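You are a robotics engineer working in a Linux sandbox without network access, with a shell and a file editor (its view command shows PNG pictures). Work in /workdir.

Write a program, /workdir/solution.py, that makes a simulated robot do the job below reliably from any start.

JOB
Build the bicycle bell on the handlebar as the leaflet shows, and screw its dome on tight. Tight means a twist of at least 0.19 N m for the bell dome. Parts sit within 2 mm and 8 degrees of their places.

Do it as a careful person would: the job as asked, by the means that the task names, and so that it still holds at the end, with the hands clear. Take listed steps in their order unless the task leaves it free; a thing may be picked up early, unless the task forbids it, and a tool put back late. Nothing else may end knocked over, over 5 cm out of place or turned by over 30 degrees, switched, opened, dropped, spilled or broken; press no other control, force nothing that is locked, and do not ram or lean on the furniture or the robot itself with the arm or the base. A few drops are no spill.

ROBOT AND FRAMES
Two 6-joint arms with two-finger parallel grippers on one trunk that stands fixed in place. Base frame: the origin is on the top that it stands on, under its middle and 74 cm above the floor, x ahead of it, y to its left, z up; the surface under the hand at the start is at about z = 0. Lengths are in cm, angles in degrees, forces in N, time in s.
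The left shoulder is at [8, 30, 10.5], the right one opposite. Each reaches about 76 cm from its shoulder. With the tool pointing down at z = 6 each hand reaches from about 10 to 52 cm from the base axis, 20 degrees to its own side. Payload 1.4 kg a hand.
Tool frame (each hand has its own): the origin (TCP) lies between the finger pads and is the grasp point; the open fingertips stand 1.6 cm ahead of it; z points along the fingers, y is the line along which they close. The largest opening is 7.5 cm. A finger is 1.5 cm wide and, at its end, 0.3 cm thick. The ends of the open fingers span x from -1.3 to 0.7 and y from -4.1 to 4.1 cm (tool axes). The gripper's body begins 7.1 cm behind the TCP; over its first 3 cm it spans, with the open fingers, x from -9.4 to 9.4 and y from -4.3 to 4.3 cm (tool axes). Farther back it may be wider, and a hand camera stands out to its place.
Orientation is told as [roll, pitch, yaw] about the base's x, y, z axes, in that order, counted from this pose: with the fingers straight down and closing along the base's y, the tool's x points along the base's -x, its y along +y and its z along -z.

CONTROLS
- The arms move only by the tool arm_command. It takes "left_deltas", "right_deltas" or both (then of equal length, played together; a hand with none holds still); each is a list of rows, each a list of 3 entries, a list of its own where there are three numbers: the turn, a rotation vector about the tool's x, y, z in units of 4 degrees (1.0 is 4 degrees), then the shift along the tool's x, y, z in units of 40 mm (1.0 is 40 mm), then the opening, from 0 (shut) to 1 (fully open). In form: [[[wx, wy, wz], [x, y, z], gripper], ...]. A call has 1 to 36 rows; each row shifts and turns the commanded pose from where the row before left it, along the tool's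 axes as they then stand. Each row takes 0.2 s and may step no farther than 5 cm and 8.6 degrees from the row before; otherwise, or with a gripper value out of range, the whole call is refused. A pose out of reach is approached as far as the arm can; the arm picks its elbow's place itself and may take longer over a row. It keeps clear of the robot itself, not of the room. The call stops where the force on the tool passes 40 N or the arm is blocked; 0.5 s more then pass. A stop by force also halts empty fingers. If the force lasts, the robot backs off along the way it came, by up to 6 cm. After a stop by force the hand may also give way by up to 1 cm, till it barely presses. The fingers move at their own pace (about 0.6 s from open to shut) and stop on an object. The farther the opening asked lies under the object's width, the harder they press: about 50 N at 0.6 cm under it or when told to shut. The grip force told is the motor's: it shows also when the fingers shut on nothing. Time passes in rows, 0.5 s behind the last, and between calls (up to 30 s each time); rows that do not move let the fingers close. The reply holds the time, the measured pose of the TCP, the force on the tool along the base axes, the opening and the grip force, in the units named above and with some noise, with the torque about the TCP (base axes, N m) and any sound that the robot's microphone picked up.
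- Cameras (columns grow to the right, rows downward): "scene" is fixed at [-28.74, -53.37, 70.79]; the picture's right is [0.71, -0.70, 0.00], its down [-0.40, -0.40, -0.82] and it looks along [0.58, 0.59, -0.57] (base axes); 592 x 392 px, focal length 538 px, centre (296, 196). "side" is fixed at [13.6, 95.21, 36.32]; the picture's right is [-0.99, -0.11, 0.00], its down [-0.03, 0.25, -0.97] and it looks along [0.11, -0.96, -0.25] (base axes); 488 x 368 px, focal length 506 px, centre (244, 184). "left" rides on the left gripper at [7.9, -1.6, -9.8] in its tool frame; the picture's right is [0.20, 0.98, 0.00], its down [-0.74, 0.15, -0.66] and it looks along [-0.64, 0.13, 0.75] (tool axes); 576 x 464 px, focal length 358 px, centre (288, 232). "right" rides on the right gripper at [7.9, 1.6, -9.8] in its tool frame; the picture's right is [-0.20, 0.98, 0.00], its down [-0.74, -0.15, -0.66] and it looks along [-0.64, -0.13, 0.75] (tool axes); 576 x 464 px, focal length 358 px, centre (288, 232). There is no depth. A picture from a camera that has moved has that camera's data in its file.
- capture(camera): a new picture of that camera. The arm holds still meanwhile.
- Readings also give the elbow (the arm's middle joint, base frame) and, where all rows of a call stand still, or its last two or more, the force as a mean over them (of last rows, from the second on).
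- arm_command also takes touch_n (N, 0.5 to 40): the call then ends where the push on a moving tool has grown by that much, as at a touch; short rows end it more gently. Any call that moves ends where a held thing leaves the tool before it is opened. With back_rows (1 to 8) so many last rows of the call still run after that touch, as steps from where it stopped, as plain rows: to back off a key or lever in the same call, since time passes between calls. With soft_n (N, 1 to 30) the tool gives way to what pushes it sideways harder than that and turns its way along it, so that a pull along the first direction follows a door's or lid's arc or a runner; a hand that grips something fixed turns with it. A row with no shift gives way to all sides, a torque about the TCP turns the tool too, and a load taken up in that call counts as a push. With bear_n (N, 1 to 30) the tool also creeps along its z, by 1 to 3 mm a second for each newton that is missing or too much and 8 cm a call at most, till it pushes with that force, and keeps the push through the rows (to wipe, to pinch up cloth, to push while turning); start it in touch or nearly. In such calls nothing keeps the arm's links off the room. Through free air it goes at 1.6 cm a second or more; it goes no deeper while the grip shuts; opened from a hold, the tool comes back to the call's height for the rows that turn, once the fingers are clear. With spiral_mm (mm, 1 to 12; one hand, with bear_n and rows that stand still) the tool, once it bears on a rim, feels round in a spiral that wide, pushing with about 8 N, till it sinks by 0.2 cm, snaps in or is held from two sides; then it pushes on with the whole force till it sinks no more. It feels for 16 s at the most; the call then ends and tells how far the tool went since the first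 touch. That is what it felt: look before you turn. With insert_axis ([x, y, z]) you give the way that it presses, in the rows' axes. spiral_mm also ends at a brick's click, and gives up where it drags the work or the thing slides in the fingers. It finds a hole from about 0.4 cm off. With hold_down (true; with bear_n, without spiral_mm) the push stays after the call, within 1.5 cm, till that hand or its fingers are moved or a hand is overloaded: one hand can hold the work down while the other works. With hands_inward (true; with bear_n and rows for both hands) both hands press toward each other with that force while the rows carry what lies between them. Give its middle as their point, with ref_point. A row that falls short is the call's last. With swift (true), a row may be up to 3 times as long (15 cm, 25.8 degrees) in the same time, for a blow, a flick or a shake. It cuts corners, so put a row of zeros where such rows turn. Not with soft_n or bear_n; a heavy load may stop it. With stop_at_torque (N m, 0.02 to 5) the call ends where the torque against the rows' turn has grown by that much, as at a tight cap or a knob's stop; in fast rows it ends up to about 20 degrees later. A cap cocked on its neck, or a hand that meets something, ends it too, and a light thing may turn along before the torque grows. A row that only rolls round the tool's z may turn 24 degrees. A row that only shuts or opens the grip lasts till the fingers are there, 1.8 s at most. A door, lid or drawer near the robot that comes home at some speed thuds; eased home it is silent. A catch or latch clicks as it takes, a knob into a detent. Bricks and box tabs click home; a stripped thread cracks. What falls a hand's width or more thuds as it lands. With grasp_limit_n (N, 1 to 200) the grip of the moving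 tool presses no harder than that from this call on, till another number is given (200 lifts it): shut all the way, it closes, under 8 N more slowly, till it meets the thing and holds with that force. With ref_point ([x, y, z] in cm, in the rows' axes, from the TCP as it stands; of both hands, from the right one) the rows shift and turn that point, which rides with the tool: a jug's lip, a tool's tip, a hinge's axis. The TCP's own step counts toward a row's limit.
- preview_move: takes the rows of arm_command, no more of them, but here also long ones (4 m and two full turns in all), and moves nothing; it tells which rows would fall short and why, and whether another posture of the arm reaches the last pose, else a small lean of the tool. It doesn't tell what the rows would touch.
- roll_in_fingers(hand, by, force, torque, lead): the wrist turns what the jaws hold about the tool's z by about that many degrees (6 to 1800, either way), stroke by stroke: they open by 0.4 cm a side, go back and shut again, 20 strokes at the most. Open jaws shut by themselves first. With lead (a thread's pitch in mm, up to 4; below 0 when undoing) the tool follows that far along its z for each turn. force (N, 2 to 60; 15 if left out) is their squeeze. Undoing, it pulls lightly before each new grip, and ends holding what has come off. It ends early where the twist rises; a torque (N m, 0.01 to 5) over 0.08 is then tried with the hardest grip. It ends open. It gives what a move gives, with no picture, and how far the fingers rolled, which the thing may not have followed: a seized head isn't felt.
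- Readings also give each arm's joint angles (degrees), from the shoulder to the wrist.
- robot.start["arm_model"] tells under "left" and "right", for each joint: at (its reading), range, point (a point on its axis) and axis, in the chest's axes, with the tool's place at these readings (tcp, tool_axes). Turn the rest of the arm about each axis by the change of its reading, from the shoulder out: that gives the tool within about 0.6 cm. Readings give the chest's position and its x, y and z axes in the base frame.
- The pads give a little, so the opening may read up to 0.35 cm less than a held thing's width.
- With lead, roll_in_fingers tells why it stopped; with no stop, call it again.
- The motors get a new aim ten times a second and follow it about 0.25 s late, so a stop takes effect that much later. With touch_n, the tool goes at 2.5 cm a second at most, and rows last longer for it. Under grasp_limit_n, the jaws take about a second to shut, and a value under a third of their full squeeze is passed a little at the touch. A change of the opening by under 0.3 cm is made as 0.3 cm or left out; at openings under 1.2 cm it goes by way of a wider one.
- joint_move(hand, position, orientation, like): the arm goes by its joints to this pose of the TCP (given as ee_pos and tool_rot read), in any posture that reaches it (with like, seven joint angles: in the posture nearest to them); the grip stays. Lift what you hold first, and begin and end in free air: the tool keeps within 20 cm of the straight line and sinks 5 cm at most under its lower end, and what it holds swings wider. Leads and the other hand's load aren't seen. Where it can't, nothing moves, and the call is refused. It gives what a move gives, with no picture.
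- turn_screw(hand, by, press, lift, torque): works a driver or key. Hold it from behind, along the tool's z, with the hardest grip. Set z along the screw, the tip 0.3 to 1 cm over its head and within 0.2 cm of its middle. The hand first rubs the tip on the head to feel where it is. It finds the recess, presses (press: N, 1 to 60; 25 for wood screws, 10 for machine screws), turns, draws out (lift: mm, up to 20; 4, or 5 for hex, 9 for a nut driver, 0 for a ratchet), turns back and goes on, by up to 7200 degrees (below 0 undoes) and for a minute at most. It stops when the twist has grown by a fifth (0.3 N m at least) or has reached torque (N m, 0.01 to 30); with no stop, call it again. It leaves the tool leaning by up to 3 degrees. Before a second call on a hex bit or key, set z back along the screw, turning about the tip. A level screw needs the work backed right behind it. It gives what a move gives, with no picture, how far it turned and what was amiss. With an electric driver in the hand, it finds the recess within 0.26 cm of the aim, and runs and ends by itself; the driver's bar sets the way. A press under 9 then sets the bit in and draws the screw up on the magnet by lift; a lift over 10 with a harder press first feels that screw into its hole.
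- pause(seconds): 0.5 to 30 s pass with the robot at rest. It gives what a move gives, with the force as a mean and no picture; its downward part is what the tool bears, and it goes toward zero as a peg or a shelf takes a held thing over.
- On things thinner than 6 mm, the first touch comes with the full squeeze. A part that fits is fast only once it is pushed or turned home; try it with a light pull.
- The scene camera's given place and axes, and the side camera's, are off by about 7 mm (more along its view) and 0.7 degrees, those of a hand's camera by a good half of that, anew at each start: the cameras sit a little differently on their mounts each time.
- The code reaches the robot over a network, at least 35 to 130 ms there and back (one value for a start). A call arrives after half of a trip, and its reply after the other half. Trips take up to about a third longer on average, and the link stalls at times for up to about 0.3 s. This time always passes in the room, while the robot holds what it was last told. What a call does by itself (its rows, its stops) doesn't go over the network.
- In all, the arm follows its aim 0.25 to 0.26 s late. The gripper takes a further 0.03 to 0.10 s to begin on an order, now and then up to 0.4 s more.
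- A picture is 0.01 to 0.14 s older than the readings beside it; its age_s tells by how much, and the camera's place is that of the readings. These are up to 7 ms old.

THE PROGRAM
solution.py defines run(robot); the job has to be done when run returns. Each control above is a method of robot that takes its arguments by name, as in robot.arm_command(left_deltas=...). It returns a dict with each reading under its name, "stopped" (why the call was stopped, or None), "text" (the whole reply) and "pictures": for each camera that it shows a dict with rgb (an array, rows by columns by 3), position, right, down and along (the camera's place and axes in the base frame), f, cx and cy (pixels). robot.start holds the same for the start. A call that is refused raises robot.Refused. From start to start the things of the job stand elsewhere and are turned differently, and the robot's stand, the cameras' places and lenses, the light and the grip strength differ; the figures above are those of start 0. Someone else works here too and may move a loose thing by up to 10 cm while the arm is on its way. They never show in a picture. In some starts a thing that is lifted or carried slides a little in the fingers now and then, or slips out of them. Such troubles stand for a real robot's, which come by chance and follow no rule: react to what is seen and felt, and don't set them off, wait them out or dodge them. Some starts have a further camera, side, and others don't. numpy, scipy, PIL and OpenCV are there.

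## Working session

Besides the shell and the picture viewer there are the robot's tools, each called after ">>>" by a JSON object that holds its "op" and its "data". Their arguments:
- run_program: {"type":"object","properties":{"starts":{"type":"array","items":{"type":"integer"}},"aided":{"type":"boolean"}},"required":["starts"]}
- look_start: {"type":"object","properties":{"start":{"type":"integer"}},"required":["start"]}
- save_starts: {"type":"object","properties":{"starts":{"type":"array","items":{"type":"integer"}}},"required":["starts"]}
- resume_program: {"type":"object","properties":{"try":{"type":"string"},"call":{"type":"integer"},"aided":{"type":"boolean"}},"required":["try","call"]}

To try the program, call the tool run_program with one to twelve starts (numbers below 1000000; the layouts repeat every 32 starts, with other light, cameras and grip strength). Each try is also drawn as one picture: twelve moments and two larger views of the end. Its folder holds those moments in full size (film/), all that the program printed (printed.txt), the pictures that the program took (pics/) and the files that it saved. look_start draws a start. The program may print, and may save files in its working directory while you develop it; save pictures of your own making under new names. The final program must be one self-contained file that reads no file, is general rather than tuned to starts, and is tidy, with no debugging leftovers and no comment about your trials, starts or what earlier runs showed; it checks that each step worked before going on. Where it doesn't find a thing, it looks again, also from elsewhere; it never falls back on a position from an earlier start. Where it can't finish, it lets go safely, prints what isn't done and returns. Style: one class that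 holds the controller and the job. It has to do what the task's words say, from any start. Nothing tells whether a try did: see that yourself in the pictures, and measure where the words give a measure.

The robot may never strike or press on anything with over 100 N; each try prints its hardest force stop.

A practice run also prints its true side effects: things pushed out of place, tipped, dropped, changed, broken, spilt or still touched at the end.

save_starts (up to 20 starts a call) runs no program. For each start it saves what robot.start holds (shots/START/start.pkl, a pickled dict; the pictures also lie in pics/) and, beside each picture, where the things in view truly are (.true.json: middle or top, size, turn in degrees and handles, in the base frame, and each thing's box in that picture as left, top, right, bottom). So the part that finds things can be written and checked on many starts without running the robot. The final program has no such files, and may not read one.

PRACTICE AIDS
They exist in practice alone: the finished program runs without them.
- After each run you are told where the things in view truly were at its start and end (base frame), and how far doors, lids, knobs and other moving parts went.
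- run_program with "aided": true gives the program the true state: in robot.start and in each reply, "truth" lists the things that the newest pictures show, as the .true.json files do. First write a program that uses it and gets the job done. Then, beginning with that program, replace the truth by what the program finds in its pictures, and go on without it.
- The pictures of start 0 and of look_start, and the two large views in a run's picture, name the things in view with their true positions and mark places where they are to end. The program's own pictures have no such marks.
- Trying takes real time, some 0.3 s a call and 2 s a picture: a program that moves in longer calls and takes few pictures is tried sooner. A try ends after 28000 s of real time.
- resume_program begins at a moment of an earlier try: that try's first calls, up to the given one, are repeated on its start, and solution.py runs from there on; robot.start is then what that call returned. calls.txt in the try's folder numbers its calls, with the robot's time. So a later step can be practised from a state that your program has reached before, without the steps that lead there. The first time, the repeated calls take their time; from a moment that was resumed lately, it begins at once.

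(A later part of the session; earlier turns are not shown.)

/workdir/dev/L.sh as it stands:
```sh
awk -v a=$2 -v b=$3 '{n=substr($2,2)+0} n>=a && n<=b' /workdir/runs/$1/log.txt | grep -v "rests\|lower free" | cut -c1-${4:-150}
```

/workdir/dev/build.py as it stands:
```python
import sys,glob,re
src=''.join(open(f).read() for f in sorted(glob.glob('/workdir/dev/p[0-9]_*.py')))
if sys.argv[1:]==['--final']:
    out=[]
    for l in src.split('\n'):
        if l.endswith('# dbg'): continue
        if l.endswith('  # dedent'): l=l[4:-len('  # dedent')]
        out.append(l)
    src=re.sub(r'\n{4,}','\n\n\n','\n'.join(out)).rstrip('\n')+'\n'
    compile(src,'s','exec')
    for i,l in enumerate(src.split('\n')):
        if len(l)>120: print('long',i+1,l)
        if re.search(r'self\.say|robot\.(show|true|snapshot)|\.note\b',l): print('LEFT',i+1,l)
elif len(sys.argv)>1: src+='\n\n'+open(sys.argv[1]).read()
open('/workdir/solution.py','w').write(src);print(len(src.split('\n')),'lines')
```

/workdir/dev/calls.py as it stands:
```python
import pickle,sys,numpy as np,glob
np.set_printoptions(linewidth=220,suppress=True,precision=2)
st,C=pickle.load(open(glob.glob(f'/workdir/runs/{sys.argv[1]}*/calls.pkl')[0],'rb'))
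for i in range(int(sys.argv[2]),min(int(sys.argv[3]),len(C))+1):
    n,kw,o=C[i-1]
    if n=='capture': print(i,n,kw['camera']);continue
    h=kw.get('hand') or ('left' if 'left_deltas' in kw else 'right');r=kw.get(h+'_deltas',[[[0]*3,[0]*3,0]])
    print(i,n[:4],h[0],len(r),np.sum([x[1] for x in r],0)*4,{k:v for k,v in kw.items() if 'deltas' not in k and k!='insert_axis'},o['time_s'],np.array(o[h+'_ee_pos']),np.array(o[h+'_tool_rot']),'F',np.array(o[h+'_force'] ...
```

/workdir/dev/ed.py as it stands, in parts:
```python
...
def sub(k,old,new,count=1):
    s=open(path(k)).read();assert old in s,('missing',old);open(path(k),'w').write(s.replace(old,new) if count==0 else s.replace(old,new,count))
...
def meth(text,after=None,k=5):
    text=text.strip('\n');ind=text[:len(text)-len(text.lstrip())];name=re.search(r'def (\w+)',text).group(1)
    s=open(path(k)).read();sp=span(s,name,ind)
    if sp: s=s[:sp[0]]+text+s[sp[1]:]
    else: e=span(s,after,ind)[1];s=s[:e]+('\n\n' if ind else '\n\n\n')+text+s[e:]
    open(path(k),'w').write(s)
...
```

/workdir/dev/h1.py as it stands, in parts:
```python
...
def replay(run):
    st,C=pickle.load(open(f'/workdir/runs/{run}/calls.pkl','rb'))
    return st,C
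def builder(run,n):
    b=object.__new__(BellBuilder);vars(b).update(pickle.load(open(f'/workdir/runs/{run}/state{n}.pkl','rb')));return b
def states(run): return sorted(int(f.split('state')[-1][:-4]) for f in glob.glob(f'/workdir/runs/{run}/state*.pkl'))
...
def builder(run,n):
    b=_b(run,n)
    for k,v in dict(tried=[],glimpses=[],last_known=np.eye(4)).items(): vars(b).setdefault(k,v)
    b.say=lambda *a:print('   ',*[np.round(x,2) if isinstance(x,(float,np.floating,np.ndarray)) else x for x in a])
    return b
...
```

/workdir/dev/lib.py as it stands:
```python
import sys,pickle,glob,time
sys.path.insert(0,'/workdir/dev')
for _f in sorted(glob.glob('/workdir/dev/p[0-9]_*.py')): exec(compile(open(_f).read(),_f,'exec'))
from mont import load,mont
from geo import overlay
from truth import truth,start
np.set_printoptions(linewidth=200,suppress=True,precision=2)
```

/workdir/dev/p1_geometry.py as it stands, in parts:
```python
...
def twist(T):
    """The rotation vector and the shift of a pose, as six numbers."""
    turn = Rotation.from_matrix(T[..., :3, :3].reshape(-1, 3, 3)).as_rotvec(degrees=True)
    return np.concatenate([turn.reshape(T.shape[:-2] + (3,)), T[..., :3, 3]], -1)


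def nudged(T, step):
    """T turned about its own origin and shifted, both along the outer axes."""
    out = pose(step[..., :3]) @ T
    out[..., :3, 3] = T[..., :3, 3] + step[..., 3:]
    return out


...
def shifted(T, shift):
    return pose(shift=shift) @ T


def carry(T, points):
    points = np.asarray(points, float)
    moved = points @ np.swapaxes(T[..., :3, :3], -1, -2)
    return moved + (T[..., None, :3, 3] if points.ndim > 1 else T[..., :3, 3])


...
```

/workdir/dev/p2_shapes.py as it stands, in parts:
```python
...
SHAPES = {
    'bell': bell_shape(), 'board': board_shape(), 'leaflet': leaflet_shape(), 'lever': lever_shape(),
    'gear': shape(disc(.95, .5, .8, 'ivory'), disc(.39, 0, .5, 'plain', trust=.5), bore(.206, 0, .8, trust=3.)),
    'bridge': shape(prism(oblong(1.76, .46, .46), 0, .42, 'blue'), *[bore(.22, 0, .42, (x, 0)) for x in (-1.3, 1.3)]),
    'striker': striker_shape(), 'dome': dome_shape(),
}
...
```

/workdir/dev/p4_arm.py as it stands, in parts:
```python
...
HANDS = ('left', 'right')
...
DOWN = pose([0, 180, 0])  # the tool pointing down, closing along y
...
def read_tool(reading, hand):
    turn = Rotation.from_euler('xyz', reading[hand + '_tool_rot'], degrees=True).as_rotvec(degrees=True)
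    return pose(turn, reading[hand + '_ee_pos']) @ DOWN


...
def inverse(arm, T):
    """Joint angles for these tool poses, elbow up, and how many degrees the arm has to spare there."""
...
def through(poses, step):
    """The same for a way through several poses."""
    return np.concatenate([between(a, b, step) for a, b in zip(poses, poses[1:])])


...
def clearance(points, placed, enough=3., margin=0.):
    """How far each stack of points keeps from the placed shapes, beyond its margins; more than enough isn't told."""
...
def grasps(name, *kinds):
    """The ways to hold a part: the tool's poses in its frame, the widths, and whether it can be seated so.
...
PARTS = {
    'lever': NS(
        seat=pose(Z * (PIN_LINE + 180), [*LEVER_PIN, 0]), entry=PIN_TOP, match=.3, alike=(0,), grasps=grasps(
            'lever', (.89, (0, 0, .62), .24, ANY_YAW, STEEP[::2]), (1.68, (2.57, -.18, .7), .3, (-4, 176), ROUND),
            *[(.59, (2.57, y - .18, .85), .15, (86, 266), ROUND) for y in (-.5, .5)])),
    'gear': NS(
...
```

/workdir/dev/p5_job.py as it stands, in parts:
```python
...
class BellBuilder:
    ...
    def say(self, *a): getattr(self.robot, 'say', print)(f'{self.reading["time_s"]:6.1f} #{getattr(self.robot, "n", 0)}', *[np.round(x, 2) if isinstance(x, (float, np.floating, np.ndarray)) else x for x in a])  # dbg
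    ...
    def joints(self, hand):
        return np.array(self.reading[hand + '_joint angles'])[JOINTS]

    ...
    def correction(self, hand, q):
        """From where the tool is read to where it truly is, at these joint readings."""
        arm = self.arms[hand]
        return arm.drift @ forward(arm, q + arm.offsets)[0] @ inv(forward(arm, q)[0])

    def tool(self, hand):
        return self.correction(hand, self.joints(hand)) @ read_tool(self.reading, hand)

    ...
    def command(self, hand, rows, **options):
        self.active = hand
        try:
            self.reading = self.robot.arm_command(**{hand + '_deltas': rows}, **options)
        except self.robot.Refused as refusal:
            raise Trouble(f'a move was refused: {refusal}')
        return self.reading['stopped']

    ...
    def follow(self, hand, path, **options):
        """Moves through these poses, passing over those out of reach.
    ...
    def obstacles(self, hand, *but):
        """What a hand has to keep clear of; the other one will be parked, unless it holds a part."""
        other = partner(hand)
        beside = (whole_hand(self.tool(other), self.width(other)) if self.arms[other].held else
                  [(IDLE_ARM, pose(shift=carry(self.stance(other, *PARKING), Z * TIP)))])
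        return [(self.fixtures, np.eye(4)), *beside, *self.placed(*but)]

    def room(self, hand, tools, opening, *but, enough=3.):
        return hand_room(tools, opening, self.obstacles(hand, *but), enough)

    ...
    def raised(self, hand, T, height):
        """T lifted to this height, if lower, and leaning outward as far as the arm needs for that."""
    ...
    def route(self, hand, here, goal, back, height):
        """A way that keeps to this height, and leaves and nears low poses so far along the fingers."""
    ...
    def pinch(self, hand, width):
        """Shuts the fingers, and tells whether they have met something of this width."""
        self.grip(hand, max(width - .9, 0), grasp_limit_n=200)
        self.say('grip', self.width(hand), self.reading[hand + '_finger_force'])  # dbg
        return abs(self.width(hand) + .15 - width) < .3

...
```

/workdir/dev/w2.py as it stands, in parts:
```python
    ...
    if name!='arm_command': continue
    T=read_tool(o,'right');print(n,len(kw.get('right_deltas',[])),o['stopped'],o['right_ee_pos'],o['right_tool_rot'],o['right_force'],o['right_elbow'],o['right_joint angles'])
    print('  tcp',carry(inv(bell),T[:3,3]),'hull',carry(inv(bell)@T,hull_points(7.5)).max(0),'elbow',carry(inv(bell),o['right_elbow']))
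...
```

```bash
cd /workdir/dev; cat h1.py | head -60; ls /workdir/runs/041_start317 | head -30; grep -h "tight route" /workdir/runs/04[01]_start*/log.txt | wc -l; grep -B1 -A1 "tight route" /workdir/runs/04[01]_start*/log.txt | cut -c1-210 | sed 's/.workdir.runs.//' | head -90
```

```text
# free-depth scatter of holds in logged runs
from lib import *
import os
def replay(run):
    st,C=pickle.load(open(f'/workdir/runs/{run}/calls.pkl','rb'))
    return st,C
def builder(run,n):
    b=object.__new__(BellBuilder);vars(b).update(pickle.load(open(f'/workdir/runs/{run}/state{n}.pkl','rb')));return b
def states(run): return sorted(int(f.split('state')[-1][:-4]) for f in glob.glob(f'/workdir/runs/{run}/state*.pkl'))
def pic_at(b,C,n):
    _,kw,o=C[n-1];h=kw['camera'];k=n-1
    while C[k][0] in('capture','preview_move'): k-=1
    b.reading=C[k][2];b.robot=NS(capture=lambda camera:o,show=lambda *a:None,say=lambda *a:None);p=b.look(h);p.rgb=o['pictures'][h]['rgb'];return p
_b=builder
def builder(run,n):
    b=_b(run,n)
    for k,v in dict(tried=[],glimpses=[],last_known=np.eye(4)).items(): vars(b).setdefault(k,v)
    b.say=lambda *a:print('   ',*[np.round(x,2) if isinstance(x,(float,np.floating,np.ndarray)) else x for x in a])
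    return b
_b2=builder
def builder(run,n):
    b=_b2(run,n)
    if not hasattr(b.arms['left'],'tinge'):
        st=replay(run)[0]
        for h in HANDS: b.arms[h].tinge=tinge_of(st['pictures'][h])
    return b
calls.pkl
calls.txt
film
film.png
log.txt
pics
printed.txt
show0.png
show1.png
show2.png
show3.png
show4.png
solution.py
state103.pkl
state116.pkl
state117.pkl
state118.pkl
state157.pkl
state173.pkl
state183.pkl
state184.pkl
state185.pkl
state216.pkl
state256.pkl
state275.pkl
state276.pkl
state277.pkl
state278.pkl
state28.pkl
state307.pkl
42
040_start289/log.txt- 126.1 #47 plan lever left stop 1 total 0.65 efforts 0.18 0.48 pick [ 0.   -0.    3.74 19.69 21.46  1.99] put [  -0.     -0.   -136.78   22.52   -1.15    9.28] w 0.89
040_start289/log.txt: 126.1 #47 tight route [-1.25 -1.25 -0.95 -0.64 -0.56 -0.88 -0.98 -0.98 -0.98 -0.98 -0.98 -0.98] 1.02
040_start289/log.txt- 130.8 #48 SHORT 6 37 [ 85.2  44.5  42.   71.3 105.   37.6]
--
040_start291/log.txt- 106.0 #45 off [ 0.   -0.47 -0.   -0.14 -0.   -0.02]
040_start291/log.txt: 107.9 #46 tight route [-0.56 -0.6  -0.71 -0.72 -0.72 -3.25 -0.68 -0.68 -0.68 -0.68 -0.68 -3.2 ] -1.2
040_start291/log.txt- 115.6 #49 anchor bell 0.69 0.61 [-0.72 -0.37 -0.29  0.12 -0.   -0.01]
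--
040_start291/log.txt- 263.8 #132    rests gear [0.09 0.2  0.37 0.05] 0.0
040_start291/log.txt: 278.4 #137 tight route [-2.05 -2.05 -2.05 -2.05 -2.05 -1.98 -2.05 -2.05 -2.05 -2.05 -2.05 -1.98] 0.02
040_start291/log.txt- 284.8 #139    rests gear [0.1  0.22 0.3  0.11] 0.0
--
040_start291/log.txt-1138.0 #551 hold gear [0.85 0.84] [ 0.   -0.02 -0.08 -0.01 -0.   -0.  ] TRUE dz 0.11 free 0.11 tilt 54
040_start291/log.txt:1138.0 #551 tight route [-1.89 -1.89 -1.89 -1.06 -1.11 -1.91 -1.89 -1.89 -1.89 -1.06 -1.11 -1.91] 0.09
040_start291/log.txt-1149.0 #555 partner 0.61 0.93 [-1.88  0.74 -1.53  0.48 -1.06  0.49]
--
040_start291/log.txt-1161.7 #570 TROUBLE the other hand missed the gear
040_start291/log.txt:1174.7 #574 tight route [-1.16 -0.94 -0.83 -0.74 -0.73 -0.82 -0.55 -0.55 -0.55 -0.55 -0.55 -0.55] 0.06
040_start291/log.txt-1185.4 #577 hold gear [0.79 0.79] [-0.   -0.3   0.24 -0.    0.   -0.  ] TRUE dz -0.38 free 0.19 tilt 91
--
040_start293/log.txt- 363.7 #253 plan dome right stop 1 total 0.54 efforts 0.33 0.21 pick [  0.     0.    45.49  19.97 -32.87   2.01] put [  0.     0.   136.02  24.28 -10.84  10.1 ] w 5.76
040_start293/log.txt: 363.7 #253 tight route [-3.68 -3.68 -3.68 -3.68 -4.16 -6.29 -3.67 -3.67 -3.67 -3.67 -4.15 -6.29] -4.29
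040_start293/log.txt- 371.4 #255 anchor bell 0.0 0.0 [0. 0. 0. 0. 0. 0.]
--
040_start294/log.txt- 567.9 #386    rests striker [0.07 0.07 0.13 0.13 0.06 0.08 0.13 0.07 0.04 0.07 0.09 0.1  0.01 0.02 0.03 0.01] 0.0
040_start294/log.txt: 580.8 #389 tight route [-0.9  -0.9  -0.9  -0.9  -1.68 -3.63 -0.9  -0.9  -0.9  -0.9  -1.68 -3.63] -1.63
040_start294/log.txt- 590.1 #392    rests striker [0.14 0.18 0.16 0.12] 0.0
--
040_start294/log.txt- 873.5 #481 grip 4.11 56.3
040_start294/log.txt: 881.5 #484 tight route [-3.32 -3.27 -3.13 -2.35 -1.17 -1.83 -2.49 -2.49 -2.49 -2.29 -1.25 -3.38] -1.38
040_start294/log.txt- 889.0 #486 hold striker [0.43 0.44] [ 0.02  0.26  0.08 -0.11  0.03 -0.01] TRUE dz -0.47 free 0.13 tilt 1
--
040_start297/log.txt- 562.5 #349 drag striker inf 13.67 inf inf inf 
040_start297/log.txt: 562.5 #349 tight route [-2.04 -2.07 -2.48 -2.58 -2.65 -2.   -0.98 -0.98 -0.98 -0.98 -0.98 -0.66] 0.42
040_start297/log.txt- 589.0 #352 anchor board 0.54 0.3 [ 0.03  0.03 -1.21 -0.77  0.64  0.09]
--
040_start297/log.txt- 652.5 #370    rests striker [0.07 0.08 0.09 0.13 0.1  0.05 0.07 0.17 0.08 0.08 0.07 0.1  0.03 0.07 0.14 0.08 0.02 0.03 0.04 0.01] 0.0
040_start297/log.txt: 664.2 #372 tight route [-0.91 -0.91 -0.91 -0.91 -1.7  -3.66 -0.91 -0.91 -0.91 -0.91 -1.7  -3.66] -1.66
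040_start297/log.txt- 674.9 #375    rests striker [0.1  0.14 0.11 0.16] 0.0
--
040_start297/log.txt- 706.4 #386    rests striker [0.13 0.11 0.18 0.25 0.02 0.03 0.06 0.05 0.05 0.05 0.07 0.05 0.03 0.02 0.09 0.04 0.05 0.07 0.07 0.05] 0.0
040_start297/log.txt: 706.4 #386 tight route [-1.02 -1.02 -1.02 -1.02 -1.02 -3.18 -1.02 -1.02 -1.02 -1.02 -1.02 -3.18] -1.18
040_start297/log.txt- 719.8 #389    rests striker [0.09 0.13 0.14 0.32] 0.0
--
040_start297/log.txt- 773.5 #402    rests striker [0.13 0.14 0.1  0.36 0.04 0.05 0.09 0.08] 0.0
040_start297/log.txt: 773.5 #402 tight route [-0.89 -0.89 -0.89 -0.89 -0.89 -3.04 -0.89 -0.89 -0.89 -0.89 -0.89 -3.04] -1.04
040_start297/log.txt- 782.4 #404    rests striker [0.14 0.11 0.12 0.37] 0.0
--
040_start297/log.txt- 853.9 #421    rests striker [0.1  0.07 0.12 0.41 0.09 0.09 0.09 0.05 0.07 0.05 0.07 0.13 0.06 0.07 0.12 0.07 0.04 0.06 0.09 0.07] 0.0
040_start297/log.txt: 853.9 #421 tight route [-0.9  -0.9  -0.9  -0.9  -0.9  -3.05 -0.9  -0.9  -0.9  -0.9  -0.9  -3.05] -1.05
040_start297/log.txt- 863.3 #423    rests striker [0.1  0.12 0.15 0.13] 0.0
--
040_start297/log.txt-1115.0 #487    rests striker [0.15 0.15 0.09 0.36 0.05 0.08 0.11 0.09] 0.0
040_start297/log.txt:1115.0 #487 tight route [-0.69 -0.69 -0.69 -0.69 -0.69 -2.88 -0.69 -0.69 -0.69 -0.69 -0.69 -2.88] -0.88
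040_start297/log.txt-1124.1 #489    rests striker [0.13 0.12 0.17 0.15] 0.0
--
040_start297/log.txt-1124.1 #489    rests striker [0.13 0.12 0.17 0.15 0.04 0.03 0.06 0.06 0.04 0.04 0.07 0.03 0.05 0.06 0.08 0.05 0.03 0.02 0.08 0.06] 0.0
040_start297/log.txt:1124.1 #489 tight route [-0.81 -0.81 -0.81 -0.81 -0.81 -2.97 -0.81 -0.81 -0.81 -0.81 -0.81 -2.97] -0.97
040_start297/log.txt-1135.0 #491    rests striker [0.15 0.2  0.13 0.23] 0.0
--
040_start297/log.txt-1212.5 #515 drag striker inf 17.55 inf inf inf 
040_start297/log.txt:1212.5 #515 tight route [-1.93 -1.98 -2.36 -2.49 -2.56 -1.89 -0.9  -0.9  -0.9  -0.9  -0.9  -0.6 ] 0.48
040_start297/log.txt-1238.2 #518 anchor board 0.51 0.31 [ 0.03  0.04 -1.27 -0.77  0.63  0.09]
--
040_start297/log.txt-1478.8 #586    rests striker [0.14 0.11 0.13 0.35 0.05 0.07 0.07 0.13 0.03 0.03 0.06 0.07 0.03 0.04 0.06 0.04] 0.0
040_start297/log.txt:1478.8 #586 tight route [-0.77 -0.77 -0.77 -0.77 -0.77 -2.93 -0.77 -0.77 -0.77 -0.77 -0.77 -2.93] -0.93
040_start297/log.txt-1488.4 #588    rests striker [0.15 0.15 0.1  0.37] 0.0
--
040_start297/log.txt-1542.0 #605    rests striker [0.26 0.2  0.2  0.42 0.1  0.09 0.13 0.18 0.05 0.04 0.09 0.07 0.11 0.13 0.16 0.12 0.14 0.19 0.18 0.21] 0.0
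040_start297/log.txt:1542.0 #605 tight route [-0.74 -0.74 -0.74 -0.74 -0.74 -2.88 -0.74 -0.74 -0.74 -0.74 -0.74 -2.88] -0.88
040_start297/log.txt-1549.0 #607    rests striker [0.1  0.12 0.16 0.14] 0.0
--
040_start297/log.txt-1595.7 #620    rests striker [0.17 0.17 0.19 0.2 ] 0.0
040_start297/log.txt:1595.7 #620 tight route [-0.77 -0.77 -0.77 -0.77 -0.77 -2.91 -0.77 -0.77 -0.77 -0.77 -0.77 -2.91] -0.91
040_start297/log.txt-1604.2 #622    rests striker [0.04 0.03 0.06 0.07] 0.0
--
040_start297/log.txt-1609.2 #624    rests striker [0.11 0.09 0.12 0.38 0.07 0.07 0.05 0.05 0.07 0.06 0.09 0.14 0.06 0.06 0.13 0.08] 0.0
040_start297/log.txt:1609.2 #624 tight route [-0.78 -0.78 -0.78 -0.78 -0.78 -2.94 -0.78 -0.78 -0.78 -0.78 -0.78 -2.94] -0.94
040_start297/log.txt-1619.7 #626    rests striker [0.09 0.1  0.12 0.31] 0.0
--
040_start297/log.txt-1913.6 #713    rests striker [0.13 0.1  0.13 0.34 0.05 0.07 0.06 0.12 0.04 0.03 0.07 0.07 0.03 0.04 0.07 0.05] 0.0
040_start297/log.txt:1913.6 #713 tight route [-0.79 -0.79 -0.79 -0.79 -0.79 -2.94 -0.79 -0.79 -0.79 -0.79 -0.79 -2.94] -0.94
040_start297/log.txt-1925.8 #716    rests striker [0.21 0.18 0.14 0.27] 0.0
--
040_start301/log.txt-  65.7 #30 spotted dome 0.62 0.49 [-0.48  3.79 -2.01  6.16  6.54 -0.05]
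040_start301/log.txt:  80.2 #34 tight route [-1.48 -1.48 -1.48 -1.44 -1.56 -1.29 -1.48 -1.48 -1.48 -1.44 -1.56 -1.29] -0.33
040_start301/log.txt-  90.8 #37    rests lever [0.52 0.24 0.33 0.23] 0.0
--
040_start309/log.txt- 954.9 #633    rests dome [0.01 0.01 0.1  0.04 0.   0.  ] 0.0
040_start309/log.txt: 954.9 #633 tight route [-0.8  -0.8  -0.8  -0.8  -0.8  -2.95 -0.8  -0.8  -0.8  -0.8  -0.8  -2.95] -0.95
```

```bash
cd /workdir/dev; grep -n "tight route" /workdir/runs/041_start*/log.txt | cut -c15-190; sh L.sh 041_start317 278 308 200; python calls.py 041_start317 297 303
```

```text
041_start302/log.txt:42: 163.3 #84 tight route [-1.   -1.   -0.75 -2.19 -2.44 -2.5  -1.1  -1.1  -1.1  -1.1  -1.1  -1.1 ] 0.62
041_start307/log.txt:54: 117.9 #52 tight route [-2.13 -2.05 -0.83 -0.83 -0.81 -0.83 -0.59 -0.59 -0.59 -0.59 -0.59 -0.59] 0.75
041_start310/log.txt:178: 354.8 #287 tight route [-2.85 -2.19 -0.82 -0.65 -0.67 -0.7  -0.76 -0.76 -0.76 -0.76 -0.76 -0.76] -0.21
041_start312/log.txt:36:  97.1 #49 tight route [-2.16 -1.92 -1.76 -1.59 -1.61 -1.62 -0.87 -0.87 -0.87 -0.86 -0.86 -0.86] 0.99
041_start312/log.txt:153: 300.3 #211 tight route [-3.06 -2.89 -2.23 -0.59 -0.61 -0.54 -1.48 -1.48 -1.48 -0.61 -0.61 -0.61] 0.34
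041_start317/log.txt:196: 386.9 #300 tight route [-2.18 -2.17 -2.18 -2.18 -2.18 -2.17 -2.25 -2.25 -2.25 -2.25 -2.25 -2.25] -0.27
041_start317/log.txt:285: 557.5 #427 tight route [-1.19 -1.2  -1.11 -1.06 -1.01 -1.05 -0.63 -0.63 -0.63 -0.63 -0.63 -0.63] 0.61
041_start317/log.txt:296: 584.3 #448 tight route [-1.7  -1.59 -1.05 -0.81 -0.81 -0.79 -0.55 -0.55 -0.55 -0.55 -0.55 -0.55] 0.59
041_start329/log.txt:56: 160.5 #66 tight route [-1.57 -1.43 -0.64 -1.38 -2.76 -5.36 -0.64 -0.64 -0.64 -1.1  -2.47 -5.17] -3.17
041_start329/log.txt:245: 596.1 #314 tight route [-0.9  -0.9  -0.9  -0.9  -0.9  -3.05 -0.9  -0.9  -0.9  -0.9  -0.9  -3.05] -1.05
041_start329/log.txt:256: 609.4 #318 tight route [-0.86 -0.86 -0.86 -0.86 -0.86 -3.01 -0.86 -0.86 -0.86 -0.86 -0.86 -3.01] -1.01
041_start329/log.txt:310: 736.4 #355 tight route [-0.88 -0.88 -0.88 -0.88 -0.88 -3.01 -0.88 -0.88 -0.88 -0.88 -0.88 -3.01] -1.01
041_start329/log.txt:330: 795.9 #371 tight route [-0.85 -0.85 -0.85 -0.85 -0.85 -3.   -0.85 -0.85 -0.85 -0.85 -0.85 -3.  ] -1.0
041_start329/log.txt:540:1259.7 #500 tight route [-0.76 -0.76 -0.76 -0.76 -0.76 -2.92 -0.76 -0.76 -0.76 -0.76 -0.76 -2.92] -0.92
041_start329/log.txt:563:1311.8 #514 tight route [-0.71 -0.71 -0.71 -0.71 -0.71 -2.86 -0.71 -0.71 -0.71 -0.71 -0.71 -2.86] -0.86
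041_start329/log.txt:606:1423.3 #548 tight route [-0.83 -0.83 -0.83 -0.83 -0.83 -2.95 -0.83 -0.83 -0.83 -0.83 -0.83 -2.95] -0.95
041_start329/log.txt:612:1433.6 #550 tight route [-0.94 -0.94 -0.94 -0.94 -0.94 -3.14 -0.94 -0.94 -0.94 -0.94 -0.94 -3.14] -1.14
041_start329/log.txt:627:1478.3 #559 tight route [-0.75 -0.75 -0.75 -0.75 -0.75 -2.87 -0.75 -0.75 -0.75 -0.75 -0.75 -2.87] -0.87
041_start329/log.txt:720:1676.9 #613 tight route [-0.78 -0.78 -0.78 -0.78 -0.78 -2.94 -0.78 -0.78 -0.78 -0.78 -0.78 -2.94] -0.94
 354.0 #278 anchor bell 0.63 0.78 [ 0.02 -0.01  0.01  0.   -0.   -0.01]
 354.0 #278 inspect lever 0.76 0.66 [-0.9  -1.18 -2.02 -0.02 -0.03  0.08]
 354.0 #278 == advance dome
 354.0 #278 plan dome right stop 1 total 0.87 efforts 0.62 0.25 pick [  0.     0.   159.27  23.92 -18.23   2.01] put [  0.     0.   135.04  30.29 -15.89  10.1 ] w 5.76
 368.9 #281 hover dome [ 0.35  0.36 -0.09 -0.04  0.54  0.   -0.    0.  ] 0.98 [-0.79 -0.16  0.36  0.08 -0.2   0.05]
 378.1 #290 lower bears [ 0.12  0.06 -0.01  0.01  0.01  0.1 ] 0.31 4.3
 378.8 #291 touch [ 0.    0.   -0.39] 0.1 drift [ 0.    0.    0.    0.    0.   -0.07]
 380.2 #293 close dome [0.46 0.51] 1.0 [-1.03 -1.56 -2.93 -0.02  0.05  0.  ]
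 380.2 #293 true TRUE dz 0.04 free 0.01 tilt 0
 385.3 #299 grip 5.66 46.1
 385.3 #299 off [ 0.    0.04 -0.    0.03  0.   -0.  ]
 386.9 #300 tight route [-2.18 -2.17 -2.18 -2.18 -2.18 -2.17 -2.25 -2.25 -2.25 -2.25 -2.25 -2.25] -0.27
 391.4 #304 anchor bell 0.41 0.5 [ 0.17  0.69 -0.2  -0.05  0.06 -0.19]
 391.4 #304 hold dome [0.67 0.68] [-0.03  0.16  0.   -0.01 -0.   -0.  ] TRUE dz -0.08 free 0.00 tilt 2
 391.4 #304 line up 3.3 [ 0.51  1.2  -0.19 -0.14  0.02 -0.2 ]
 394.9 #307 anchor bell 0.38 0.46 [ 0.09  0.11 -0.07  0.04  0.03  0.  ]
 394.9 #307 hold dome [0.61 0.62] [-0.02  0.04 -0.    0.01  0.   -0.  ] TRUE dz -0.08 free 0.03 tilt 3
 394.9 #307 line up 1.7 [ 0.19  0.42 -0.07  0.01  0.02 -0.08]
297 arm_ r 1 [0.04 0.02 0.22] {} 383.5 [ 24.03 -18.87   2.23] [  0.5   1.8 153.4] F [-0.1  0.6 -0.6] T [0.   0.04 0.04] 6.72 0.0 
298 arm_ r 1 [0.01 0.01 0.17] {} 384.3 [ 24.04 -18.9    2.03] [  0.5   1.7 153.3] F [1.1 1.5 0.4] T [-0.02 -0.03 -0.02] 6.72 0.1 
299 arm_ r 1 [0 0 0] {'grasp_limit_n': 200} 385.3 [ 24.02 -18.88   2.01] [  0.5   1.8 153.3] F [0.7 1.2 0.3] T [ 0.    0.   -0.02] 5.66 46.1 
300 arm_ r 5 [ 0.02  0.02 -3.5 ] {} 386.9 [ 23.98 -18.78   5.16] [  0.9   1.6 153.4] F [ 0.2 -1.1 -1.1] T [ 0.   -0.04  0.  ] 5.66 46.4 
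301 arm_ r 8 [ 4.69 -4.93 -8.49] {} 389.5 [ 29.75 -17.04  13.72] [  0.5  -0.7 146.8] F [-0.2 -0.5 -0.8] T [-0.01  0.01  0.  ] 5.66 46.2 
302 arm_ r 3 [ 0.28 -0.72  1.04] {} 390.7 [ 30.71 -16.23  12.85] [ -1.1   0.1 146.7] F [0.2 0.2 0.7] T [-0.01  0.07  0.04] 5.66 47.5 
303 arm_ r 1 [-0.09  0.5   0.16] {} 391.4 [ 30.49 -16.56  12.68] [  0.    0.4 146.8] F [-1.  -1.2 -0.9] T [ 0.04 -0.03  0.05] 5.66 46.1 
```

```bash
cd /workdir/dev; python build.py >/dev/null; cat > r1.py <<'E'
from h1 import *
run='041_start317'
st,C=replay(run)
b=builder(run,278)
b.reading=C[299][2]
hand='right';arm=b.arms[hand]
print(b.reading['right_ee_pos'], b.joints(hand))
del b.places['dome']
arm.held=NS(name='dome',width=5.66,T=inv(PARTS['dome'].grasps.tools[0]))
arm.opening=4.86;arm.drift=np.eye(4)
here=b.tool(hand)
goal=b.correction(hand,b.joints(hand))@read_tool(C[300][2],hand)
print(b.places['bell'][:3,3])
for h in (0,6,9,13,16,20):
    a,q=b.raised(hand,here,h);print(h,twist(a@inv(DOWN)),q,inverse(arm,a)[1], inverse(arm,shifted(here,Z*max(h-here[2,3],0)))[1])
    path=b.route(hand,here,goal,0,h);probes=through([here,*path],1.)
    load=carry(probes@arm.held.T,SHAPES['dome'].points[::15])
    print('  hand',b.room(hand,probes,5.66));print('  load',clearance(load,b.obstacles(hand)))
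E
./py r1.py
```

```text
[23.98, -18.78, 5.16] [  44.8  -15.1  134.8   60.5   91.8 -108.6]
[ 30.33 -15.93   7.3 ]
0 [ -1.89   1.74 156.61  23.87 -18.21   5.11] [  45.99  -14.81  134.68   60.45   91.82 -110.62] 9.425889509854812 9.425889509854812
  hand [ 1.09  1.09  0.95  0.65  0.28 -0.08  0.06  0.46  0.29  0.2   0.82  1.51  2.2   2.3   2.3   2.3 ]
  load [ 1.64  1.64  0.92  0.25 -0.17 -0.24 -0.16 -0.14 -0.07  0.01  0.51  0.86  1.62  2.39  2.39  2.39]
6 [ -1.89   1.74 156.61  23.87 -18.21   6.  ] [  45.99  -15.39  133.     62.71   91.82 -110.62] 9.42588950985484 9.42588950985484
  hand [1.09 1.12 1.01 0.67 0.3  0.06 0.36 0.54 0.41 0.45 1.05 1.66 2.27 2.3  2.3  2.3 ]
  load [ 1.64  0.92  0.26 -0.09 -0.18 -0.08 -0.06 -0.14 -0.02  0.08  0.43  0.92  1.65  2.39  2.39  2.39]
9 [ -1.89   1.74 156.61  23.87 -18.21   9.  ] [  45.99  -16.67  126.97   70.02   91.82 -110.62] 9.425889509854827 9.425889509854827
  hand [1.09 1.12 1.15 1.13 1.12 1.12 1.12 1.13 1.2  1.04 1.07 1.06 1.49 1.85 2.3  2.3  2.3  2.3 ]
  load [ 1.64  1.13  0.6   0.05 -0.25 -0.25 -0.21  0.08  0.21  0.18  0.5   0.4   0.24  0.86  1.62  2.39  2.39  2.39]
13 [ -1.89   1.74 156.61  23.87 -18.21  13.  ] [  45.99  -16.98  118.09   79.21   91.82 -110.62] 8.587020954670265 8.587020954670265
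  hand [1.09 1.12 1.15 1.13 1.12 1.12 1.12 1.13 1.21 1.45 1.92 2.3  2.3  2.3  2.3  2.3  2.3  2.3  2.3  2.3  2.3  2.3 ]
  load [ 1.64  1.13  0.58  0.03 -0.25 -0.21 -0.21 -0.21  0.04  0.49  1.03  1.68  2.34  2.26  2.2   1.68  1.53  1.56  1.85  2.39  2.39  2.39]
16 [ -5.82  -2.22 156.45  23.87 -18.21  16.  ] [  46.77  -19.87  113.67   82.66   92.73 -109.87] 5.14576031613997 1.9401189518762862
  hand [1.09 1.12 1.15 1.13 1.12 1.12 1.12 1.17 1.25 1.67 2.16 2.3  2.3  2.3  2.3  2.3  2.3  2.3  2.3  2.3  2.3  2.3  2.3  2.3  2.3  2.3  2.3  2.3  2.3 ]
  load [ 1.64  1.1   0.52  0.03 -0.25 -0.16 -0.21 -0.13  0.21  0.77  1.38  2.07  2.77  3.    3.    3.    3.    3.    3.    3.    3.    3.    3.    3.    3.    3.    2.8   2.39  2.39]
20 [-13.67 -10.12 155.64  23.87 -18.21  20.  ] [  48.59  -24.74  108.97   84.57   94.92 -108.31] 3.23338896287477 -6.836259210056838
  hand [1.09 1.12 1.15 1.12 1.12 1.12 1.12 1.25 1.64 2.18 2.3  2.3  2.3  2.3  2.3  2.3  2.3  2.3  2.3  2.3  2.3  2.3  2.3  2.3  2.3  2.3  2.3  2.3  2.3  2.3  2.3  2.3  2.3  2.3  2.3  2.3  2.3  2.3  2.3 ]
  load [ 1.64  1.03  0.4  -0.11 -0.25 -0.18 -0.2   0.17  0.77  1.42  2.2   2.75  3.    3.    3.    3.    3.    3.    3.    3.    3.    3.    3.    3.    3.    3.    3.    3.    3.    3.    3.    3.    3.
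  3.    3.    3.    2.88  2.39  2.39]
```

```bash
cd /workdir/dev; mkdir -p bak041; cp p[1-5]_*.py bak041/; cat ed.py; cat p1_geometry.py | sed -n 1,139p
```

```text
"""edit helpers: meth(name,text) replaces/adds a method in p5, sub(file,old,new)"""
import re,glob
def path(k): return glob.glob(f'/workdir/dev/p{k}_*.py')[0]
def sub(k,old,new,count=1):
    s=open(path(k)).read();assert old in s,('missing',old);open(path(k),'w').write(s.replace(old,new) if count==0 else s.replace(old,new,count))
def span(s,name,ind):
    m=re.search(rf'^{ind}def {name}\(',s,re.M)
    if not m: return None
    n=re.search(rf'\n\n+(?={ind}(def |# -- )|\S)',s[m.start():])
    return m.start(),m.start()+(n.start() if n else len(s)-m.start())
def meth(text,after=None,k=5):
    text=text.strip('\n');ind=text[:len(text)-len(text.lstrip())];name=re.search(r'def (\w+)',text).group(1)
    s=open(path(k)).read();sp=span(s,name,ind)
    if sp: s=s[:sp[0]]+text+s[sp[1]:]
    else: e=span(s,after,ind)[1];s=s[:e]+('\n\n' if ind else '\n\n\n')+text+s[e:]
    open(path(k),'w').write(s)
def drop(name,k=5,ind='    '):
    s=open(path(k)).read();a,b=span(s,name,ind);open(path(k),'w').write(s[:a].rstrip('\n')+s[b:])
"""Builds the bicycle bell: lever, gear, bridge and striker go on their pins, then the dome is screwed on.

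Lengths are in cm, angles in degrees, poses are 4x4 matrices in the base frame unless told otherwise.
Things are found and measured by fitting the edges of simple solid models to the hand cameras' pictures.
"""
from itertools import product, takewhile
from types import SimpleNamespace as NS

import cv2
import numpy as np
from numpy.linalg import inv, norm
from scipy.optimize import least_squares
from scipy.spatial.transform import Rotation

# ---------------------------------------------------------------------------------------------- poses

X, Y, Z = np.eye(3)


def unit(v):
    return v / np.maximum(norm(v, axis=-1, keepdims=True), 1e-12)


def pose(turn=(0, 0, 0), shift=(0, 0, 0)):
    """The pose with this rotation vector and shift; both may be stacked."""
    turn, shift = np.broadcast_arrays(np.array(turn, float), np.array(shift, float))
    T = np.zeros(turn.shape[:-1] + (4, 4))
    T[..., :3, :3] = Rotation.from_rotvec(turn.reshape(-1, 3), degrees=True).as_matrix().reshape(turn.shape + (3,))
    T[..., :3, 3] = shift
    T[..., 3, 3] = 1
    return T


def twist(T):
    """The rotation vector and the shift of a pose, as six numbers."""
    turn = Rotation.from_matrix(T[..., :3, :3].reshape(-1, 3, 3)).as_rotvec(degrees=True)
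    return np.concatenate([turn.reshape(T.shape[:-2] + (3,)), T[..., :3, 3]], -1)


def nudged(T, step):
    """T turned about its own origin and shifted, both along the outer axes."""
    out = pose(step[..., :3]) @ T
    out[..., :3, 3] = T[..., :3, 3] + step[..., 3:]
    return out


def gap(goal, T):
    """The step that nudges T to the goal."""
    return np.concatenate([twist(goal @ inv(T))[..., :3], goal[..., :3, 3] - T[..., :3, 3]], -1)


def shifted(T, shift):
    return pose(shift=shift) @ T


def carry(T, points):
    points = np.asarray(points, float)
    moved = points @ np.swapaxes(T[..., :3, :3], -1, -2)
    return moved + (T[..., None, :3, 3] if points.ndim > 1 else T[..., :3, 3])


def angle(a, b):
    return np.degrees(np.arccos(np.clip((unit(a) * unit(b)).sum(-1), -1, 1)))


def heading(v):
    return np.degrees(np.arctan2(v[..., 1], v[..., 0]))


def wrap(degrees):
    return (degrees + 180) % 360 - 180


# --------------------------------------------------------------------------------------------- shapes

def arc(radius, start=0, end=360, count=20, at=(0, 0)):
    a = np.radians(np.linspace(start, end, count, endpoint=end - start < 360))
    return np.c_[np.cos(a), np.sin(a)] * radius + at


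def oblong(x, y, corner=0., at=(0, 0)):
    """A rectangle of these half sizes with rounded corners."""
    return np.concatenate([arc(max(corner, 1e-3), 90 * i, 90 * i + 90, 5 if corner > .2 else 2,
                               (sx * (x - corner + 1e-3), sy * (y - corner + 1e-3)))
                           for i, (sx, sy) in enumerate([(1, 1), (-1, 1), (-1, -1), (1, -1)])]) + at


def loft(layers, paint, T=np.eye(4), kind='solid', trust=1., step=.07):
    """A body through outlines at rising heights, with points strewn along its edges.

    A 'solid' is convex, hides what is behind it and is in the way; a 'hole', a 'trim' and a 'mirror' only show edges.
    """
    V = carry(T, [np.c_[outline, np.full(len(outline), z)] for outline, z in layers])
    W = np.roll(V, -1, 1)
    sides = unit(np.cross(W[1:] - V[:-1], V[1:] - W[:-1])) * (-1 if kind == 'hole' else 1)
    caps = np.array([-T[:3, 2], T[:3, 2]])
    faces = np.concatenate([np.broadcast_to(caps[0], V[:1].shape), sides, np.broadcast_to(caps[1], V[:1].shape)])

    def flat(*arrays):
        return np.concatenate([a.reshape(-1, 3) for a in arrays])

    starts, spans = flat(V, V[:-1]), flat(W - V, V[1:] - V[:-1])
    counts = np.ceil(norm(spans, axis=1) / step - .1).astype(int)
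    edge = np.repeat(np.arange(len(counts)), counts)
    share = np.concatenate([(np.arange(n) + .5) / n for n in counts if n])
    normals = flat(sides, caps)
    solid = NS(corners=flat(V), normals=normals, offsets=(normals * flat(V[:-1], V[[0, -1], 0])).sum(1))
    return NS(solids=[solid] * (kind == 'solid'), corners=flat(V),
              points=starts[edge] + spans[edge] * share[:, None], runs=spans[edge] / counts[edge, None],
              face_a=flat(faces[:-1], np.roll(sides, 1, 1))[edge], face_b=flat(faces[1:], sides)[edge],
              paint=np.full(len(edge), PAINTS.index(paint)), trust=np.full(len(edge), trust),
              hole=np.full(len(edge), kind == 'hole'), mirror=np.full(len(edge), kind == 'mirror'))


def prism(outline, low, high, paint, **options):
    return loft([(outline, low), (outline, high)], paint, **options)


def lathe(profile, paint, at=(0, 0), **options):
    return loft([(arc(r, count=36 if profile[0][0] > .9 else 16, at=at), z) for r, z in profile], paint, **options)


def disc(radius, low, high, paint, at=(0, 0), **options):
    return lathe([(radius, low), (radius, high)], paint, at, **options)


def bore(radius, low, high, at=(0, 0), **options):
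    return disc(radius, low, high, 'plain', at, kind='hole', **options)


def shape(*bodies):
    whole = NS(solids=[solid for b in bodies for solid in b.solids])
    for key in ('corners', 'points', 'runs', 'face_a', 'face_b', 'paint', 'trust', 'hole', 'mirror'):
        setattr(whole, key, np.concatenate([getattr(b, key) for b in bodies]))
    whole.crease = (whole.face_a * whole.face_b).sum(1) < .6
    return whole


PAINTS = ['plain', 'red', 'blue', 'brass', 'wood', 'ivory', 'bright']
```

```bash
cd /workdir/dev; cat > ed48.py <<'E'
from ed import *
meth('''
    def lack(self, hand, way):
        """How much room the hand and its load lack along a way; near its ends less will do. A graze counts most."""
        arm = self.arms[hand]
        room = self.room(hand, way, max(arm.opening, self.width(hand)))
        if arm.held:
            load = carry(way @ arm.held.T, SHAPES[arm.held.name].points[::15])
            room = np.minimum(room, clearance(load, self.obstacles(hand)))
        wanted = np.minimum(*(.3 * norm(way[:, :3, 3] - way[end, :3, 3], axis=1) + room[end] - .2 for end in (0, -1)))
        return (wanted.clip(max=2) - room).clip(0) + 3 * (wanted.clip(max=.7) - room).clip(0)
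''', after='route')
meth('''
    def bent(self, hand, way):
        """A way, bent at random where it lacks room, as far as that frees it and the arm can follow."""
        dice, steps = np.random.default_rng(0), np.arange(len(way))
        lack, spare = self.lack(hand, way), inverse(self.arms[hand], way)[1].clip(max=1)
        for _ in range(150):
            if lack.max() < .6:
                break
            peak, width = np.clip(lack.argmax() + dice.integers(-2, 3), 1, len(way) - 2), dice.integers(4, 20)
            bump = np.interp(steps, (max(peak - width, 0), peak, min(peak + width, len(way) - 1)), (0, 1, 0))
            other = nudged(way, np.outer(bump, dice.normal(0, (3, 3, 3, 1, 1, 1))))
            if (inverse(self.arms[hand], other)[1] > spare - .5).all():
                freed = self.lack(hand, through(other, 1.3))
                if norm(freed) < norm(lack):
                    way, lack = other, self.lack(hand, other)
        self.say('bent', _, lack.max())  # dbg
        return through(way, 3.)
''', after='lack')
meth('''
    def travel(self, hand, goal):
        """Goes to a pose in free air by the lowest way that keeps clear."""
        self.arms[hand].drift = np.eye(4)
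        here, routes = self.tool(hand), []
        for back, height in product((0, 5), (0, 6, 9, 13, 16, 20)):
            path = self.route(hand, here, goal, back, height)
            probes = through([here, *path], 1.)
            routes.append((self.lack(hand, probes).max(), len(routes), path, probes))
            if routes[-1][0] == 0:
                break
        lack, _, path, probes = min(routes)
        if lack > .5: self.say('tight route', np.array([r[0] for r in routes]))  # dbg
        self.follow(hand, self.bent(hand, probes) if lack > 1 else path)
''')
E
python ed48.py; python build.py; cat > r1.py <<'E'
from h1 import *
import time
run='041_start317'
st,C=replay(run)
b=builder(run,278)
b.reading=C[299][2]
hand='right';arm=b.arms[hand]
del b.places['dome']
arm.held=NS(name='dome',width=5.66,T=inv(PARTS['dome'].grasps.tools[0]))
arm.opening=4.86;arm.drift=np.eye(4)
here=b.tool(hand)
goal=b.correction(hand,b.joints(hand))@read_tool(C[300][2],hand)
def fol(h,p):
    print(len(p));print(twist(p@inv(DOWN)).round(1))
    probes=through([here,*p],1.);load=carry(probes@arm.held.T,SHAPES['dome'].points[::15])
    print('  hand',b.room(hand,probes,5.66));print('  load',clearance(load,b.obstacles(hand)))
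b.follow=fol
t=time.time();b.travel(hand,goal);print(time.time()-t)
E
./py r1.py
```

```text
1966 lines
    tight route [5.04 4.7  4.97 4.94 4.93 4.92 5.03 5.03 5.03 5.03 5.03 5.03]
    bent 41 0.46
15
[[ -2.5   4.3 158.7  22.6 -19.9   5.3]
 [ -3.7   3.4 157.1  21.8 -20.5   6.3]
 [-10.    2.2 158.2  21.3 -20.9   8. ]
 [-11.4  -2.1 158.7  20.9 -21.7   9.2]
 [-10.1  -5.4 158.4  21.3 -21.4  10.4]
 [ -8.2  -7.  155.5  21.7 -20.3  11.5]
 [ -6.9  -8.4 153.   22.3 -19.5  12.1]
 [ -5.9  -7.1 152.5  23.4 -19.   12.5]
 [ -5.   -5.7 152.   24.5 -18.5  12.9]
 [ -4.1  -4.4 151.5  25.6 -18.1  13.2]
 [ -3.2  -3.  151.   26.7 -17.7  13.6]
 [ -2.4  -1.5 150.4  27.8 -17.2  14. ]
 [ -1.2  -0.3 149.9  28.7 -16.8  14.3]
 [ -0.3   1.1 149.9  29.2 -16.5  13.9]
 [  1.1   0.5 150.   29.5 -16.1  13.7]]
  hand [0.94 0.8  1.08 1.29 1.54 1.99 2.26 2.3  2.3  2.3  2.3  2.3  2.3  2.3  2.3  2.3  2.3  2.3  2.3  2.3  2.3  2.3  2.3  2.3  2.3  2.3  2.3  2.3  2.3 ]
  load [1.69 1.78 2.   2.14 2.53 2.35 2.56 2.94 3.   3.   2.76 2.29 2.23 2.08 1.94 1.96 2.13 2.3  2.24 2.16 2.31 2.18 1.91 1.92 2.07 2.19 2.3  2.32 2.39]
1.225766897201538
```

```bash
cd /workdir/dev; cat > ed49.py <<'E'
from ed import *
meth('''
    def lack(self, hand, way):
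        """How much room the hand, its load and the joints lack along a way; near its ends less will do."""
        arm = self.arms[hand]
        room = self.room(hand, way, max(arm.opening, self.width(hand)))
        if arm.held:
            load = carry(way @ arm.held.T, SHAPES[arm.held.name].points[::15])
            room = np.minimum(room, clearance(load, self.obstacles(hand)))
        wanted = np.minimum(*(.3 * norm(way[:, :3, 3] - way[end, :3, 3], axis=1) + room[end] - .2 for end in (0, -1)))
        return ((wanted.clip(max=2) - room).clip(0) + 3 * (wanted.clip(max=.7) - room).clip(0)
                + (-inverse(arm, way)[1] / 4).clip(0, 1))
''')
meth('''
    def bent(self, hand, way):
        """A way, bent at random where it lacks room, as far as that frees it."""
        dice, lack = np.random.default_rng(0), self.lack(hand, way)
        for _ in range(150):
            if lack.max() < .6:
                break
            peak, width = np.clip(lack.argmax() + dice.integers(-2, 3), 1, len(way) - 2), dice.integers(4, 20)
            flanks = max(peak - width, 0), peak, min(peak + width, len(way) - 1)
            bump = np.outer(np.interp(range(len(way)), flanks, (0, 1, 0)), dice.normal(0, (3, 3, 3, 1, 1, 1)))
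            other = np.r_[way[:1], through(nudged(way, bump), 1.4)]
            freed = self.lack(hand, other)
            if norm(freed) < norm(lack):
                way, lack = other, freed
        self.say('bent', _, lack.max(), len(way))  # dbg
        return way[1:]
''')
sub(5,"            probes = through([here, *path], 1.)\n            routes.append((self.lack","            probes = np.r_[[here], through([here, *path], 1.)]\n            routes.append((self.lack")
E
python ed49.py; python build.py; ./py r1.py | tail -8
cat > r2.py <<'E'
# replan the travels of logged runs (long calls) with the new planner, empty hand
from h1 import *
import time,sys
for run in sys.argv[1:]:
    st,C=replay(run);S=states(run)
    for n,(f,kw,o) in enumerate(C):
        if f!='arm_command' or n+1<=S[0]: continue
        hand=[h for h in HANDS if h+'_deltas' in kw][0]
        if len(kw[hand+'_deltas'])<12 or len(kw)>1: continue
        k=n-1
        while C[k][0]!='arm_command': k-=1
        if norm(np.subtract(o[hand+'_ee_pos'],C[k][2][hand+'_ee_pos']))<5: continue
        s=max(x for x in S if x<=n+1)
        if globals().get('last')!=(run,s): b=builder(run,s);last=(run,s)
        b.reading=o;b.arms[hand].drift=np.eye(4);goal=b.tool(hand)
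        b.reading=C[k][2]
        if b.reading[hand+'_finger_force']>5: continue
        for a in b.arms.values(): a.held=None
        b.arms[hand].opening=b.width(hand)
        out=[];b.say=lambda *a:out.append(a);b.follow=lambda h,p:out.append(len(p))
        t=time.time();b.travel(hand,goal)
        if len(out)>1: print(run,n+1,hand,round(time.time()-t,1),len(kw[hand+'_deltas']),round(out[0][1].min(),2),out[1:])
E
timeout 550 ./py r2.py 041_start302 041_start312 041_start317 041_start329
```

```text
1966 lines
 [ -2.4  -2.8 153.   27.4 -17.5  13.7]
 [ -1.8  -2.4 151.4  28.4 -17.   14. ]
 [ -1.1  -1.1 150.4  29.1 -16.8  14.3]
 [  0.   -0.3 150.2  29.3 -16.5  14. ]
 [  1.1   0.5 150.   29.5 -16.1  13.7]]
  hand [1.18 1.59 2.3  2.3  2.3  2.3  2.3  2.3  2.3  2.3  2.3  2.3  2.3  2.22 2.3  2.3  2.3  2.3  2.3  2.3  2.3  2.3  2.3  2.3  2.3  2.3  2.3 ]
  load [1.85 2.   2.31 2.2  2.07 1.78 1.85 1.73 1.92 1.94 1.96 1.76 1.88 1.85 2.02 2.23 2.16 2.19 2.29 2.06 1.8  1.82 1.96 2.09 2.55 2.46 2.39]
1.2555348873138428
041_start312 202 right 0.5 26 1.12 [('bent', 2, np.float64(0.0), 51), 50]
041_start329 315 left 0.3 29 0.92 [29]
041_start329 319 left 0.4 36 0.82 [38]
041_start329 356 left 0.4 15 0.89 [15]
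041_start329 372 left 0.4 36 0.79 [36]
041_start329 501 left 0.3 32 0.77 [35]
041_start329 515 left 0.4 34 0.67 [34]
041_start329 549 left 0.3 23 0.92 [23]
041_start329 551 left 0.4 33 0.94 [32]
041_start329 614 left 0.3 30 0.84 [33]
```

```bash
cd /workdir/dev; rm -f /workdir/runs/040_start*/state*.pkl; cat build.py; python build.py --final; grep -n "dbg\|say(" ../solution.py | head
```

```text
import sys,glob,re
src=''.join(open(f).read() for f in sorted(glob.glob('/workdir/dev/p[0-9]_*.py')))
if sys.argv[1:]==['--final']:
    out=[]
    for l in src.split('\n'):
        if l.endswith('# dbg'): continue
        if l.endswith('  # dedent'): l=l[4:-len('  # dedent')]
        out.append(l)
    src=re.sub(r'\n{4,}','\n\n\n','\n'.join(out)).rstrip('\n')+'\n'
    compile(src,'s','exec')
    for i,l in enumerate(src.split('\n')):
        if len(l)>120: print('long',i+1,l)
        if re.search(r'self\.say|robot\.(show|true|snapshot)|\.note\b',l): print('LEFT',i+1,l)
elif len(sys.argv)>1: src+='\n\n'+open(sys.argv[1]).read()
open('/workdir/solution.py','w').write(src);print(len(src.split('\n')),'lines')
long 1230                     effort[k] += 2 / inverse(arm, ways[:, k])[1].min(0).clip(.01) + (angle(tools[k, :3, 2], -Z) / 50) ** 2
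long 1256         handing += [3 * hidden(giving, eye[:3, 3], points, 0).mean() for eye in grasps @ self.arms[partner(giver)].mount]
long 1277         """Corrects the hand's place by the bell or the board, if the picture shows enough of it for so great a change."""
1910 lines
```

>>> {"op": "run_program", "data": {"starts": [340]}}

```text
start 340: the program ran to its end; ended at 613 s after 407 calls; force stops 0; side effects: none; picture: runs/042_start340/film.png
truly, at the start (base frame, cm): thumb lever middle [36.3, 1.2, 0.7], turned 76.0 degrees; gear middle [27.9, 19.7, 2.0], turned -117.0 degrees; bridge middle [19.3, 15.6, 2.2], turned -117.0 degrees; striker middle [25.6, -0.1, 0.6], turned -121.0 degrees; bell dome middle [37.9, -35.1, 1.3], turned -120.0 degrees; bell leaflet middle [54.0, 25.8, 13.3], turned -96.0 degrees; bell parts board middle [23.4, 17.5, 1.1], turned -117.0 degrees
truly, at the end (base frame, cm): thumb lever middle [28.1, -6.8, 7.9], turned -91.0 degrees; gear middle [30.5, -4.7, 7.6], turned -135.0 degrees; bridge middle [29.6, -5.5, 8.3], turned -137.0 degrees; striker middle [30.5, -6.0, 8.4], turned 91.0 degrees; bell dome middle [30.5, -6.0, 9.1], turned 129.0 degrees; bell parts board middle [23.3, 17.5, 1.1], turned -116.0 degrees; bell leaflet middle [54.0, 25.8, 13.3], turned -96.0 degrees
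```

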